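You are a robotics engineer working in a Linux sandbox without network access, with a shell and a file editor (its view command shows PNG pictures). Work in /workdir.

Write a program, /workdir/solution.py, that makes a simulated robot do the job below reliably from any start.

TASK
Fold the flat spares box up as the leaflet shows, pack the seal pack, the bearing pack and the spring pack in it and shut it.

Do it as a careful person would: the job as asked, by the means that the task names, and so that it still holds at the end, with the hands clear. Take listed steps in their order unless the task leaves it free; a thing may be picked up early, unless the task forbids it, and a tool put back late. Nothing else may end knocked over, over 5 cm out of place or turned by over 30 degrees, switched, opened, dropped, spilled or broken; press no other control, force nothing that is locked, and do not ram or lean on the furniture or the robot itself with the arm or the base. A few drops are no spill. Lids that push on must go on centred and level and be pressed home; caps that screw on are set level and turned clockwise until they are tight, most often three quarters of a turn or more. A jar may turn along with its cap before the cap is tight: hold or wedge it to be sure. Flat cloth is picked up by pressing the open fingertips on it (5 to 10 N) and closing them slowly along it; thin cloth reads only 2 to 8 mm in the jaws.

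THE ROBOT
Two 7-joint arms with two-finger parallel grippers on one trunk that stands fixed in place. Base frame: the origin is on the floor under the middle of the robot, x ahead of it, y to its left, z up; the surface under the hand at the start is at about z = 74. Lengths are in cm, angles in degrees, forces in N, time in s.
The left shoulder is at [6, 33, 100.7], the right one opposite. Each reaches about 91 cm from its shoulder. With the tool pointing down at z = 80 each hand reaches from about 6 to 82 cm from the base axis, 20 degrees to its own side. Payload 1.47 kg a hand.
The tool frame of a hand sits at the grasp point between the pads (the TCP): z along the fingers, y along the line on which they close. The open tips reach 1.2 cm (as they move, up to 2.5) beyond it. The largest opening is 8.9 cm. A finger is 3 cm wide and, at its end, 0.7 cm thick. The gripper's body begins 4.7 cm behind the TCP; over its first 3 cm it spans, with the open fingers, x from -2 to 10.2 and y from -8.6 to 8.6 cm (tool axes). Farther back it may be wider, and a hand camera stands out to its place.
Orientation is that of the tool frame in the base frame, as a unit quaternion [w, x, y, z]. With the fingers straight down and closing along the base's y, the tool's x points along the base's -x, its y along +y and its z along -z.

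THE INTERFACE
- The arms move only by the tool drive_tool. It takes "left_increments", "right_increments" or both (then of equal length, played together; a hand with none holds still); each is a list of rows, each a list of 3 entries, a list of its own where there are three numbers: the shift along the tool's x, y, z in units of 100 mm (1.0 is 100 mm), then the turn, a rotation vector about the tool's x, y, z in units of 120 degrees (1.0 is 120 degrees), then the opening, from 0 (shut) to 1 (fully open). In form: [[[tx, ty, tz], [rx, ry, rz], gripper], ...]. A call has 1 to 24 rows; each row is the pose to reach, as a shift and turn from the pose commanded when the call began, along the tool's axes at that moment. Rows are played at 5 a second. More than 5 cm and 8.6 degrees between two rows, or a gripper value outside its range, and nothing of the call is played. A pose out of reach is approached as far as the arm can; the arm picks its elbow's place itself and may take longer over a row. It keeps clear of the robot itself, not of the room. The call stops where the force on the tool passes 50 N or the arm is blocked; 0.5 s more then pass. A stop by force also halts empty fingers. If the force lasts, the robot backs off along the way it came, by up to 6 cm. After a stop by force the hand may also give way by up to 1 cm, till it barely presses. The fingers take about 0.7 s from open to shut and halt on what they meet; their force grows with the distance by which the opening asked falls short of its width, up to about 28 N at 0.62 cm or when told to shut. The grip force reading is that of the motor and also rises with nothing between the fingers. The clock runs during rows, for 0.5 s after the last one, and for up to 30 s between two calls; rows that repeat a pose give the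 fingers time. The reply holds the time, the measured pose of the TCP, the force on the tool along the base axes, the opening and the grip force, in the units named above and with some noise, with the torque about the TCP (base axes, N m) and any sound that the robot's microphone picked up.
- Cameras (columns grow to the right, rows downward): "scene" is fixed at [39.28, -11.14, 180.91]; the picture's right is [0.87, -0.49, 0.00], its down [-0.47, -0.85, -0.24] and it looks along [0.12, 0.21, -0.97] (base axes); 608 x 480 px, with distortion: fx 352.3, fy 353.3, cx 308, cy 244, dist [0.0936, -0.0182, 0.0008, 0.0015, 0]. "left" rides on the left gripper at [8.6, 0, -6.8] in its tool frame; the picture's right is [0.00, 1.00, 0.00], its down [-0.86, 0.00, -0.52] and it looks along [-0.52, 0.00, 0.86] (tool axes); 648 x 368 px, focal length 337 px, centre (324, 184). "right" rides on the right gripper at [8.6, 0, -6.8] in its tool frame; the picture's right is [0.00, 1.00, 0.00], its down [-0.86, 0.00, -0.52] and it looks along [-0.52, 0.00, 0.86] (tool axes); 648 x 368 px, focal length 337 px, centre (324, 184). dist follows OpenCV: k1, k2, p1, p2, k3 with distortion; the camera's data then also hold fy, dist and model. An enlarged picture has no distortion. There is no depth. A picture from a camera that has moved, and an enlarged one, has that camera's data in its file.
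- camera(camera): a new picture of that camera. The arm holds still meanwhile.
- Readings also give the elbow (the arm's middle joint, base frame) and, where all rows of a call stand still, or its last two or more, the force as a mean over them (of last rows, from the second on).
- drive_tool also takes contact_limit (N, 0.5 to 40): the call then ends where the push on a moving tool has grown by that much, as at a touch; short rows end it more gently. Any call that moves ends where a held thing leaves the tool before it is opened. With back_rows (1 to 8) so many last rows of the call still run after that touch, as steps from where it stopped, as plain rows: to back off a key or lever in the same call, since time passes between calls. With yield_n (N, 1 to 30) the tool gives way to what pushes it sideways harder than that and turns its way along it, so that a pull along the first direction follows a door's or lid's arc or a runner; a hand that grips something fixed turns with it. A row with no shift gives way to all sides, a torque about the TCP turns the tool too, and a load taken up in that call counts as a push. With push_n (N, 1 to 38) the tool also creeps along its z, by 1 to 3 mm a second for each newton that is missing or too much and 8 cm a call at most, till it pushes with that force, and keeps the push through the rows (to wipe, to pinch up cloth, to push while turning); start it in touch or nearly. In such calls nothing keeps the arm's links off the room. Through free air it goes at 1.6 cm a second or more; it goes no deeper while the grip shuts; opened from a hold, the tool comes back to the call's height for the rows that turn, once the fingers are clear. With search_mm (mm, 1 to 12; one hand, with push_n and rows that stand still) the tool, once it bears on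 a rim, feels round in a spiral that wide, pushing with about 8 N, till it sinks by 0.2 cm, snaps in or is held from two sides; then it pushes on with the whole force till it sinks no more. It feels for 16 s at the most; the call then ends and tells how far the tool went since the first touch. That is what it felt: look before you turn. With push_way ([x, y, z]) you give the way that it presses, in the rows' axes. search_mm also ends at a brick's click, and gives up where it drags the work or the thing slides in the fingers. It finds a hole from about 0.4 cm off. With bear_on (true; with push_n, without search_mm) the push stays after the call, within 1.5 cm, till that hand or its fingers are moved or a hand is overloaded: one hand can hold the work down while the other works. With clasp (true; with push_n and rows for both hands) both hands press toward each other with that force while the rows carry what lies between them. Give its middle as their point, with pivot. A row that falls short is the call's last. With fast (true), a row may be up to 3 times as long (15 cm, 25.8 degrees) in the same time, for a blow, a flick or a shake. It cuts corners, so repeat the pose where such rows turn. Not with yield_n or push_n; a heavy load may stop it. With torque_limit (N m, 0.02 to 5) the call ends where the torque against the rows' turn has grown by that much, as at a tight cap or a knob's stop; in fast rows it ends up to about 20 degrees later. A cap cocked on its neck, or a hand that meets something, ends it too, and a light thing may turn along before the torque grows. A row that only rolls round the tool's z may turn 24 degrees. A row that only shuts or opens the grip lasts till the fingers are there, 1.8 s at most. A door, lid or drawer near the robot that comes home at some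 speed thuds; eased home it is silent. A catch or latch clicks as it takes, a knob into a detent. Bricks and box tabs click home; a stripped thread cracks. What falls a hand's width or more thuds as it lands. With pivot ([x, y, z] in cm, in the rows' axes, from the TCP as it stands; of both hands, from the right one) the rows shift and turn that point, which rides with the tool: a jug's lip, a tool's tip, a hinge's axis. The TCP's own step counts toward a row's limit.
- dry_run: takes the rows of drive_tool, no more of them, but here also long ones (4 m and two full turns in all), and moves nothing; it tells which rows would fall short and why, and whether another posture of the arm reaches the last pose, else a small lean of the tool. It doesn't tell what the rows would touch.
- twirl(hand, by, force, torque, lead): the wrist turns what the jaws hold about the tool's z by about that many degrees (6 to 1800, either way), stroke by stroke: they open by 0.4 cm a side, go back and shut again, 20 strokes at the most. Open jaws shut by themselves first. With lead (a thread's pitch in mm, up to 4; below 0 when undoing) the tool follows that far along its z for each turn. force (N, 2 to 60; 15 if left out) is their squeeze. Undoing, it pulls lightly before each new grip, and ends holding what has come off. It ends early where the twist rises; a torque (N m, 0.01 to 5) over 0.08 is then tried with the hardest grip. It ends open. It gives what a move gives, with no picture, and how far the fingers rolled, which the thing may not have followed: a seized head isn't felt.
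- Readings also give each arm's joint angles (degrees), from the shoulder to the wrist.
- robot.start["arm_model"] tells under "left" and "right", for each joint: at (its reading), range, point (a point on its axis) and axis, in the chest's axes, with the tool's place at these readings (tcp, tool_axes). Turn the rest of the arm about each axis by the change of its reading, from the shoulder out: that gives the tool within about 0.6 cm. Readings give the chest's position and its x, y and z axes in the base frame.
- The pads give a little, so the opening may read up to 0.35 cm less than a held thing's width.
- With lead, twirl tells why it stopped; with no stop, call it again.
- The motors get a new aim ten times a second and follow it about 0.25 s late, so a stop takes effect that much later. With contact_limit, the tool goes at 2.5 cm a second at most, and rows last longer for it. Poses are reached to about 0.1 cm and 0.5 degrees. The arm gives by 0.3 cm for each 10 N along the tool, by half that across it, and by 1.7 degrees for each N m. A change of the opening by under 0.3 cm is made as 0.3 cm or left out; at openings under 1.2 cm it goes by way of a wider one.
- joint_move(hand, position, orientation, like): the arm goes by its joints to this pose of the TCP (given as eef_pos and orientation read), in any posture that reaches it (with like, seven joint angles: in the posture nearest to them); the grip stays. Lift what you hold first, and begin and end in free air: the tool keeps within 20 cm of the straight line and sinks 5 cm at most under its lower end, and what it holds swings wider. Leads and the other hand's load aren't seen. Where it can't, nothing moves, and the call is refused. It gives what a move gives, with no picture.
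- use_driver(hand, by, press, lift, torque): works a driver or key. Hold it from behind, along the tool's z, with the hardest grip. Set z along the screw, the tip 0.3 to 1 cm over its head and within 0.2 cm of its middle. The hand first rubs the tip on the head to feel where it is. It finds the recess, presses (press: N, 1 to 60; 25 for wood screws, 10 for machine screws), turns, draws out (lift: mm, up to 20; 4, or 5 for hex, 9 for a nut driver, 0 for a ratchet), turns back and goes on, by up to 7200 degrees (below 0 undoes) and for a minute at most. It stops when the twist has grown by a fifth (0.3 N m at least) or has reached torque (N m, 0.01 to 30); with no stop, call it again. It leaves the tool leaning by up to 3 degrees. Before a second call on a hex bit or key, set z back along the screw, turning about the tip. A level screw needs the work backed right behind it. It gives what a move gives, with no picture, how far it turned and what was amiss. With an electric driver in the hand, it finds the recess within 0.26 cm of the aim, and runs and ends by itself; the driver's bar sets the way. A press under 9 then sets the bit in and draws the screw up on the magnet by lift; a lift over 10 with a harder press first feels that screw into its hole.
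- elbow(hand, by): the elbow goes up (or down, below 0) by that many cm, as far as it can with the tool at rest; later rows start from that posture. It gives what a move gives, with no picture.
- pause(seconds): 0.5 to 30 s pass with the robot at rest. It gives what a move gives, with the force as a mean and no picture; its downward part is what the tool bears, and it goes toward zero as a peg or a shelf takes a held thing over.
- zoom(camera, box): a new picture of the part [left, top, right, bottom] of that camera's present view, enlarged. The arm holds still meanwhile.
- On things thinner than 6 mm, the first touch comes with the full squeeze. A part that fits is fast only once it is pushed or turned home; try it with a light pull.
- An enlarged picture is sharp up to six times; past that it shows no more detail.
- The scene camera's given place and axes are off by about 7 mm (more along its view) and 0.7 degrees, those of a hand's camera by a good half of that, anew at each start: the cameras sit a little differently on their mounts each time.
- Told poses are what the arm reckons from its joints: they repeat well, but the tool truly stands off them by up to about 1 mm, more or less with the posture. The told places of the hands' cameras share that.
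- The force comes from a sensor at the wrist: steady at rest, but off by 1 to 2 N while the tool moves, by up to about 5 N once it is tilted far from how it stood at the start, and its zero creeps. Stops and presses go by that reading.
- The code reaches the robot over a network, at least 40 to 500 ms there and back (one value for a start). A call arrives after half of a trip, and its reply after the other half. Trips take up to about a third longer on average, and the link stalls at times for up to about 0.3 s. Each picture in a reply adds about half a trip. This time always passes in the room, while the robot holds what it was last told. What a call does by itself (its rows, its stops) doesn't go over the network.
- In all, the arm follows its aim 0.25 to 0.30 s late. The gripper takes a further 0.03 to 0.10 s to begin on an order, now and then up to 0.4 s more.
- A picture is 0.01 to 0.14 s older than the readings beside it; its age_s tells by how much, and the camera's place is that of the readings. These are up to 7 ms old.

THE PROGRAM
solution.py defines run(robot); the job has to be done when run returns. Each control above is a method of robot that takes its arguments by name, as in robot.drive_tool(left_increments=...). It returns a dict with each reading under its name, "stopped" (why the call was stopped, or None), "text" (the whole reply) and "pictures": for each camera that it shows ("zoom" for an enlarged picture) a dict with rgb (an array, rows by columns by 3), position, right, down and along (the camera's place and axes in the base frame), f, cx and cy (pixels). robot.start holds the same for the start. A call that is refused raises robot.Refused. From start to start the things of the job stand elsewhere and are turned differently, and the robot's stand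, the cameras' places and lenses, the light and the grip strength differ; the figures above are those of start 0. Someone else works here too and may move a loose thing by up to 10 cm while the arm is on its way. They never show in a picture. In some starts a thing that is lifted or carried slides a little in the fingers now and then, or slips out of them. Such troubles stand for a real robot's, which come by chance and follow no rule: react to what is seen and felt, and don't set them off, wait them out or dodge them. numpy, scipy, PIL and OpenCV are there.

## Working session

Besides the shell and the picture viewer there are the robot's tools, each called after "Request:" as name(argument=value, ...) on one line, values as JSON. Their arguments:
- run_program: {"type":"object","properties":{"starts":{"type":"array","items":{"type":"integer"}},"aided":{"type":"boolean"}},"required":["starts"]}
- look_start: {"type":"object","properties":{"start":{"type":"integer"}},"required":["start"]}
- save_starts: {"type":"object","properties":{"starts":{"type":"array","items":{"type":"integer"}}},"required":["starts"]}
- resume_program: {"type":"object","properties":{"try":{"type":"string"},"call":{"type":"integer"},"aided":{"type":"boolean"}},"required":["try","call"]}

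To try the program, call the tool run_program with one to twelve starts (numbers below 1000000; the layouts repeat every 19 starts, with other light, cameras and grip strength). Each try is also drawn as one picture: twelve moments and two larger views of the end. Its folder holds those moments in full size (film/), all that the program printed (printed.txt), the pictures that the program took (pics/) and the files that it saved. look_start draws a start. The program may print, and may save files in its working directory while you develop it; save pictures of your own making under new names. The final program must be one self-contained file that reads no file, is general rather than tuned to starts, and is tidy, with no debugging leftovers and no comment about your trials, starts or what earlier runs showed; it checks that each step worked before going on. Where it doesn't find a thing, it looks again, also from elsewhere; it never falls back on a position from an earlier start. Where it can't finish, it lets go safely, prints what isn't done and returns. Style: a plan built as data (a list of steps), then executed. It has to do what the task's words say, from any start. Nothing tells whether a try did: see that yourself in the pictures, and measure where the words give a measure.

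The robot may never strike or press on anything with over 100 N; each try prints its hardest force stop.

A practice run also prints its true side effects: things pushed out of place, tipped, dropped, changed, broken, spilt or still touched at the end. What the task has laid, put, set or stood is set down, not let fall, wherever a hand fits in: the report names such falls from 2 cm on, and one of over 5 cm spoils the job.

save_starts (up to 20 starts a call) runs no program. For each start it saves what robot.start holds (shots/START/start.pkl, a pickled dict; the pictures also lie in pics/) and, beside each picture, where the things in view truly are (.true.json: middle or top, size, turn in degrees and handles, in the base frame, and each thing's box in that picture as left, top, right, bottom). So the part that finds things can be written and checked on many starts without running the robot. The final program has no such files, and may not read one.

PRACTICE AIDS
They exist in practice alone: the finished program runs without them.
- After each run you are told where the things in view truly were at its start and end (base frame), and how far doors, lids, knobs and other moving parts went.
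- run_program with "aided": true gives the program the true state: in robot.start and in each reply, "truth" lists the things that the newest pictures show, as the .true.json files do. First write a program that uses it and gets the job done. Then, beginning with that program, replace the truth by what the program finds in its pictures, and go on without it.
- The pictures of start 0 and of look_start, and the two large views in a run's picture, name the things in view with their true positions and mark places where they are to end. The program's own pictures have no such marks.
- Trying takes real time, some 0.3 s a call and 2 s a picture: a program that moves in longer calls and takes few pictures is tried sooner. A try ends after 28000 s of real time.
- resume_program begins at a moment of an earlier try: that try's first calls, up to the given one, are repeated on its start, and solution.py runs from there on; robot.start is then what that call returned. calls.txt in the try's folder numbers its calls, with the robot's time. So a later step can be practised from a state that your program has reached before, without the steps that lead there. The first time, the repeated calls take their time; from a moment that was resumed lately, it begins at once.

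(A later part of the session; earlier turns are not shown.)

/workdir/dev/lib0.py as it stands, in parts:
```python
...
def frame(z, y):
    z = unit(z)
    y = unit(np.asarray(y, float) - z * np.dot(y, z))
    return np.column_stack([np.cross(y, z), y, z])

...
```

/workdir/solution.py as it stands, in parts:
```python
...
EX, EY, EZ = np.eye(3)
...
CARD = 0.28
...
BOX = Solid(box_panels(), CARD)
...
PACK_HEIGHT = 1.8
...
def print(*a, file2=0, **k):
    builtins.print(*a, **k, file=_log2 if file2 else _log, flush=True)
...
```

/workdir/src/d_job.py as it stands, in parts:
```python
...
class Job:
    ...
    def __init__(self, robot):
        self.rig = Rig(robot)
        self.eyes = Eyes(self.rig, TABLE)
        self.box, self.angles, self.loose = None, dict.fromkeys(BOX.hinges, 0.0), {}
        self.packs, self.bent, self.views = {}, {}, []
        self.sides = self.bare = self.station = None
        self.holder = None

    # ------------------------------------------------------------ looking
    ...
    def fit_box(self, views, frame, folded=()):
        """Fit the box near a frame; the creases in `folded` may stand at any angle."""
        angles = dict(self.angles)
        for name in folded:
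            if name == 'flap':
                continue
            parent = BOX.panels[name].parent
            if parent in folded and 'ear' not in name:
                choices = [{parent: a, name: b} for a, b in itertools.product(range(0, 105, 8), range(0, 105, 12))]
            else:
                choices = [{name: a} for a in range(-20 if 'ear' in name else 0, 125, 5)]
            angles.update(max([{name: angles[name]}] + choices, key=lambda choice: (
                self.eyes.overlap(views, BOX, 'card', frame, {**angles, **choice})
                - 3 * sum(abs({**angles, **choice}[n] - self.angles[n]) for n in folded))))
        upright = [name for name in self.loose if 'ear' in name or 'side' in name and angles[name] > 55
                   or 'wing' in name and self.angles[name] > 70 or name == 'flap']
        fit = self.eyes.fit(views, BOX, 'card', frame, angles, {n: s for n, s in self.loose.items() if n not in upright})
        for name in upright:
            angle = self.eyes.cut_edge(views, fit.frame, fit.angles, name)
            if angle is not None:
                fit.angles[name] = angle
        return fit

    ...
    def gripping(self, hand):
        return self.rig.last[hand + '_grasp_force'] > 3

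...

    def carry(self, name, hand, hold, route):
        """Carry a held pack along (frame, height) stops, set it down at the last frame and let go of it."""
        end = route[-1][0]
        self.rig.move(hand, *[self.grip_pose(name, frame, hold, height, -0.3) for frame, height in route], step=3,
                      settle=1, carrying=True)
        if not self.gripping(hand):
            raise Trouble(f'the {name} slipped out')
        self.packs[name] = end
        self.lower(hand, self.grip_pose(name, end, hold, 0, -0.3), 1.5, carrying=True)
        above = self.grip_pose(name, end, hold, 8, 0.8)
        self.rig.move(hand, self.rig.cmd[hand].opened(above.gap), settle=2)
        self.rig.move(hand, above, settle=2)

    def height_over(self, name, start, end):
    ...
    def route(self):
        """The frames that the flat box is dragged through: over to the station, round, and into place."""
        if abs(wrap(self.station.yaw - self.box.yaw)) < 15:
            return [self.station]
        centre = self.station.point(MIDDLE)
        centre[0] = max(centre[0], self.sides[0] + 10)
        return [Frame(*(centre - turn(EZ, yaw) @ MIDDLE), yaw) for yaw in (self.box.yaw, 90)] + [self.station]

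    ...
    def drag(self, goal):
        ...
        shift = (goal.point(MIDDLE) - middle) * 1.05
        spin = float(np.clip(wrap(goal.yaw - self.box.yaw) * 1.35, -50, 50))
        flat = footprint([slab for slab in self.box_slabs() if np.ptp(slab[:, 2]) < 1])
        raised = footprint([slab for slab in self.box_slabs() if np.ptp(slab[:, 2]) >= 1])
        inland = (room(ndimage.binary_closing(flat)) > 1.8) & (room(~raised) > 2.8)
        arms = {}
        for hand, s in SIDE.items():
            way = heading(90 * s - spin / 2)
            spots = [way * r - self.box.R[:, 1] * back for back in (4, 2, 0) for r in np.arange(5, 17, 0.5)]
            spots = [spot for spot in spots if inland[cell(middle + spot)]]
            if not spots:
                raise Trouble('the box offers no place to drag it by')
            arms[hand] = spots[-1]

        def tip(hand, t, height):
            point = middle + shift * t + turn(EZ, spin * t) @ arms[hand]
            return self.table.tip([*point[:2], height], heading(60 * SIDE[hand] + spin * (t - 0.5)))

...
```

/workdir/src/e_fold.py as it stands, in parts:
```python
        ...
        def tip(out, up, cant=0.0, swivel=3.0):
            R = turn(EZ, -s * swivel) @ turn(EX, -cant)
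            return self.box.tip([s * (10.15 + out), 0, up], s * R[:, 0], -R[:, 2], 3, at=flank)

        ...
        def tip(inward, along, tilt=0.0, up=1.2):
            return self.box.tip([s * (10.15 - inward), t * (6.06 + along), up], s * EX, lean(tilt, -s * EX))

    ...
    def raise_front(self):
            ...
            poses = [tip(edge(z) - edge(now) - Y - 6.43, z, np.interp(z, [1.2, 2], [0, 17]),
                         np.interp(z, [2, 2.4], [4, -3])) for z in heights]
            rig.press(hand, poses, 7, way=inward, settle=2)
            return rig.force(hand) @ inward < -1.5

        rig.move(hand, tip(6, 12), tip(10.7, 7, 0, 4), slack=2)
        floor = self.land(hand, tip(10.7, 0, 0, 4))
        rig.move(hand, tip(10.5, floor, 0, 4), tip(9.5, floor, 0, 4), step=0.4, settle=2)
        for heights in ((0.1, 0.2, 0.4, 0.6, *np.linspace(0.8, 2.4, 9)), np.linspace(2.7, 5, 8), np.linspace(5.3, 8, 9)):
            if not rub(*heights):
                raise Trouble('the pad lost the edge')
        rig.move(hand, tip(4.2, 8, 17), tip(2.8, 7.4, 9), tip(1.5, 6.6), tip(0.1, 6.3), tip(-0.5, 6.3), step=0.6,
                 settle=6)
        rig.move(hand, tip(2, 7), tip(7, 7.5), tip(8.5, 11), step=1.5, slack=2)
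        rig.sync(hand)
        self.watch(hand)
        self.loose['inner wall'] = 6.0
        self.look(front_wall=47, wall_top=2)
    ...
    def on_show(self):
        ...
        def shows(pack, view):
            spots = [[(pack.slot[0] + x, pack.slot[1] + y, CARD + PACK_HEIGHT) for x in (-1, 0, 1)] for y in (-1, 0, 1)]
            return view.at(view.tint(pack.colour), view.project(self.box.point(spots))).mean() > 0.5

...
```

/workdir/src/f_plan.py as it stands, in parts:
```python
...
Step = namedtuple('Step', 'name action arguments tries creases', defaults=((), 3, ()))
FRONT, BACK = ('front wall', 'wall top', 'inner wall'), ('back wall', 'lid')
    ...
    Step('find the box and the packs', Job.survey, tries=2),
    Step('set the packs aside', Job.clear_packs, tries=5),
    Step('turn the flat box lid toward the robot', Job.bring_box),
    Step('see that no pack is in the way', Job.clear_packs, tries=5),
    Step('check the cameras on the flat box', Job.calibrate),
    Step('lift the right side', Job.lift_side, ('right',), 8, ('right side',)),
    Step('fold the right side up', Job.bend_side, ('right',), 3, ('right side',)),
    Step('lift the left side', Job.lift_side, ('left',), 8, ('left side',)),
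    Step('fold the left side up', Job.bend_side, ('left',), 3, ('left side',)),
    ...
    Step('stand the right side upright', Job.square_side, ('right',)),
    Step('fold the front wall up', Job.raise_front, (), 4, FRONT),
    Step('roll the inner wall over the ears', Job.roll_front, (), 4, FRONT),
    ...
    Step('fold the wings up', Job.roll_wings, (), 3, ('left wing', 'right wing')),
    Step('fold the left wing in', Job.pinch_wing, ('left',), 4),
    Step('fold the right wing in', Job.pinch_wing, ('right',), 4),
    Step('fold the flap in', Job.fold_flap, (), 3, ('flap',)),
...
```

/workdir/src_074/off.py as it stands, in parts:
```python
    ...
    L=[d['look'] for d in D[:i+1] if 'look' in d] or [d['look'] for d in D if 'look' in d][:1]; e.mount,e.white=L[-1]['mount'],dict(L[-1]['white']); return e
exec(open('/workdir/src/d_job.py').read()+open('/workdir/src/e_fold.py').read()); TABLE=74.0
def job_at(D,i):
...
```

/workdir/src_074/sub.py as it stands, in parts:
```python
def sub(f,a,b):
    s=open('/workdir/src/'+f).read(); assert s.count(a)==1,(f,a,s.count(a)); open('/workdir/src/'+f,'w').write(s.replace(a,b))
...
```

```bash
cd /workdir/src; python3 - <<'E'
from sub import *
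sub('d_job.py',"""            spots = [way * r - self.box.R[:, 1] * back for back in (4, 2, 0) for r in np.arange(5, 17, 0.5)]
""","""            reach = 13 if way @ self.box.R[:, 1] < -0.3 else 17  # short of the front wall's double crease
            spots = [way * r - self.box.R[:, 1] * back for back in (4, 2, 0) for r in np.arange(5, reach, 0.5)]
""")
sub('d_job.py',"""    def carry(self, name, hand, hold, route):
        \"\"\"Carry a held pack along (frame, height) stops, set it down at the last frame and let go of it.\"\"\"
""","""    def carry(self, name, hand, hold, route):
        \"\"\"Deliver a held pack; if its way or its place is blocked, take it back and set it down where it was.\"\"\"
        try:
            self.deliver(name, hand, hold, route)
        except Trouble:
            if self.gripping(hand):
                gaps = [np.linalg.norm(frame.origin + EZ * height - self.rig.tip(hand)) for frame, height in route]
                self.deliver(name, hand, hold, route[int(np.argmin(gaps))::-1])
            raise

    def deliver(self, name, hand, hold, route):
        \"\"\"Take a held pack along (frame, height) stops, set it down at the last frame and let go of it.\"\"\"
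""")
sub('d_job.py',"""        self.box, self.angles, self.loose = None, dict.fromkeys(BOX.hinges, 0.0), {}
        self.packs, self.bent, self.views = {}, {}, []
        self.sides = self.bare = self.station = None
        self.holder = None
""","""        self.box = None                               # the frame of the box
        self.angles = dict.fromkeys(BOX.hinges, 0.0)  # the angle of each crease
        self.loose = {}                               # creases that may have moved, and by how much
        self.bent = {}                                # how far each crease was last bent over
        self.views = []                               # the pictures in which the box was last found
        self.packs = {}                               # the frame of each pack
        self.sides = self.bare = None                 # the table's edges, and the map of its free cells
        self.station = None                           # the frame in which the box is worked
        self.holder = None                            # the hand that pins the box, and where
""")
sub('f_plan.py',"Job.raise_front, (), 4, FRONT","Job.raise_front, (), 6, FRONT")
sub('f_plan.py',"Job.pinch_wing, ('left',), 4)","Job.pinch_wing, ('left',), 5)")
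sub('f_plan.py',"Job.pinch_wing, ('right',), 4)","Job.pinch_wing, ('right',), 5)")
sub('f_plan.py',"('right',), 8, ('right side',)","('right',), 6, ('right side',)")
sub('f_plan.py',"('left',), 8, ('left side',)","('left',), 6, ('left side',)")
sub('f_plan.py',"Job.clear_packs, tries=5),\n    Step('turn","Job.clear_packs, tries=8),\n    Step('turn")
sub('d_job.py',"""        fit = self.eyes.fit(views, BOX, 'card', frame, angles, {n: s for n, s in self.loose.items() if n not in upright})
""","""        loose = {name: spread for name, spread in self.loose.items() if name not in upright}
        fit = self.eyes.fit(views, BOX, 'card', frame, angles, loose)
""")
sub('e_fold.py',"""        for heights in ((0.1, 0.2, 0.4, 0.6, *np.linspace(0.8, 2.4, 9)), np.linspace(2.7, 5, 8), np.linspace(5.3, 8, 9)):
""","""        strokes = (0.1, 0.2, 0.4, 0.6, *np.linspace(0.8, 2.4, 9)), np.linspace(2.7, 5, 8), np.linspace(5.3, 8, 9)
        for heights in strokes:
""")
sub('e_fold.py',"""            spots = [[(pack.slot[0] + x, pack.slot[1] + y, CARD + PACK_HEIGHT) for x in (-1, 0, 1)] for y in (-1, 0, 1)]
""","""            X, Y = pack.slot
            spots = [[(X + x, Y + y, CARD + PACK_HEIGHT) for x in (-1, 0, 1)] for y in (-1, 0, 1)]
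""")
E
./mk final; cd ..; awk 'length>120{print FILENAME": "FNR": "length": "$0}' solution.py; python3 -m pyflakes solution.py 2>&1 | head; python3 - <<'E'
import ast,re,collections
s=open('/workdir/solution.py').read(); t=ast.parse(s)
names=[n.name for n in ast.walk(t) if isinstance(n,(ast.FunctionDef,ast.ClassDef))]+[x.id for n in t.body if isinstance(n,ast.Assign) for tg in n.targets for x in ast.walk(tg) if isinstance(x,ast.Name)]
print([n for n in set(names) if len(re.findall(r'\b'+n+r'\b',s))<2]); print(len(s.splitlines()))
E
```

```text
python3.13: No module named pyflakes
['run']
1695
```

```bash
cd /workdir; rm -rf src_079; cp -r src src_079
```

```text
(no output)
```

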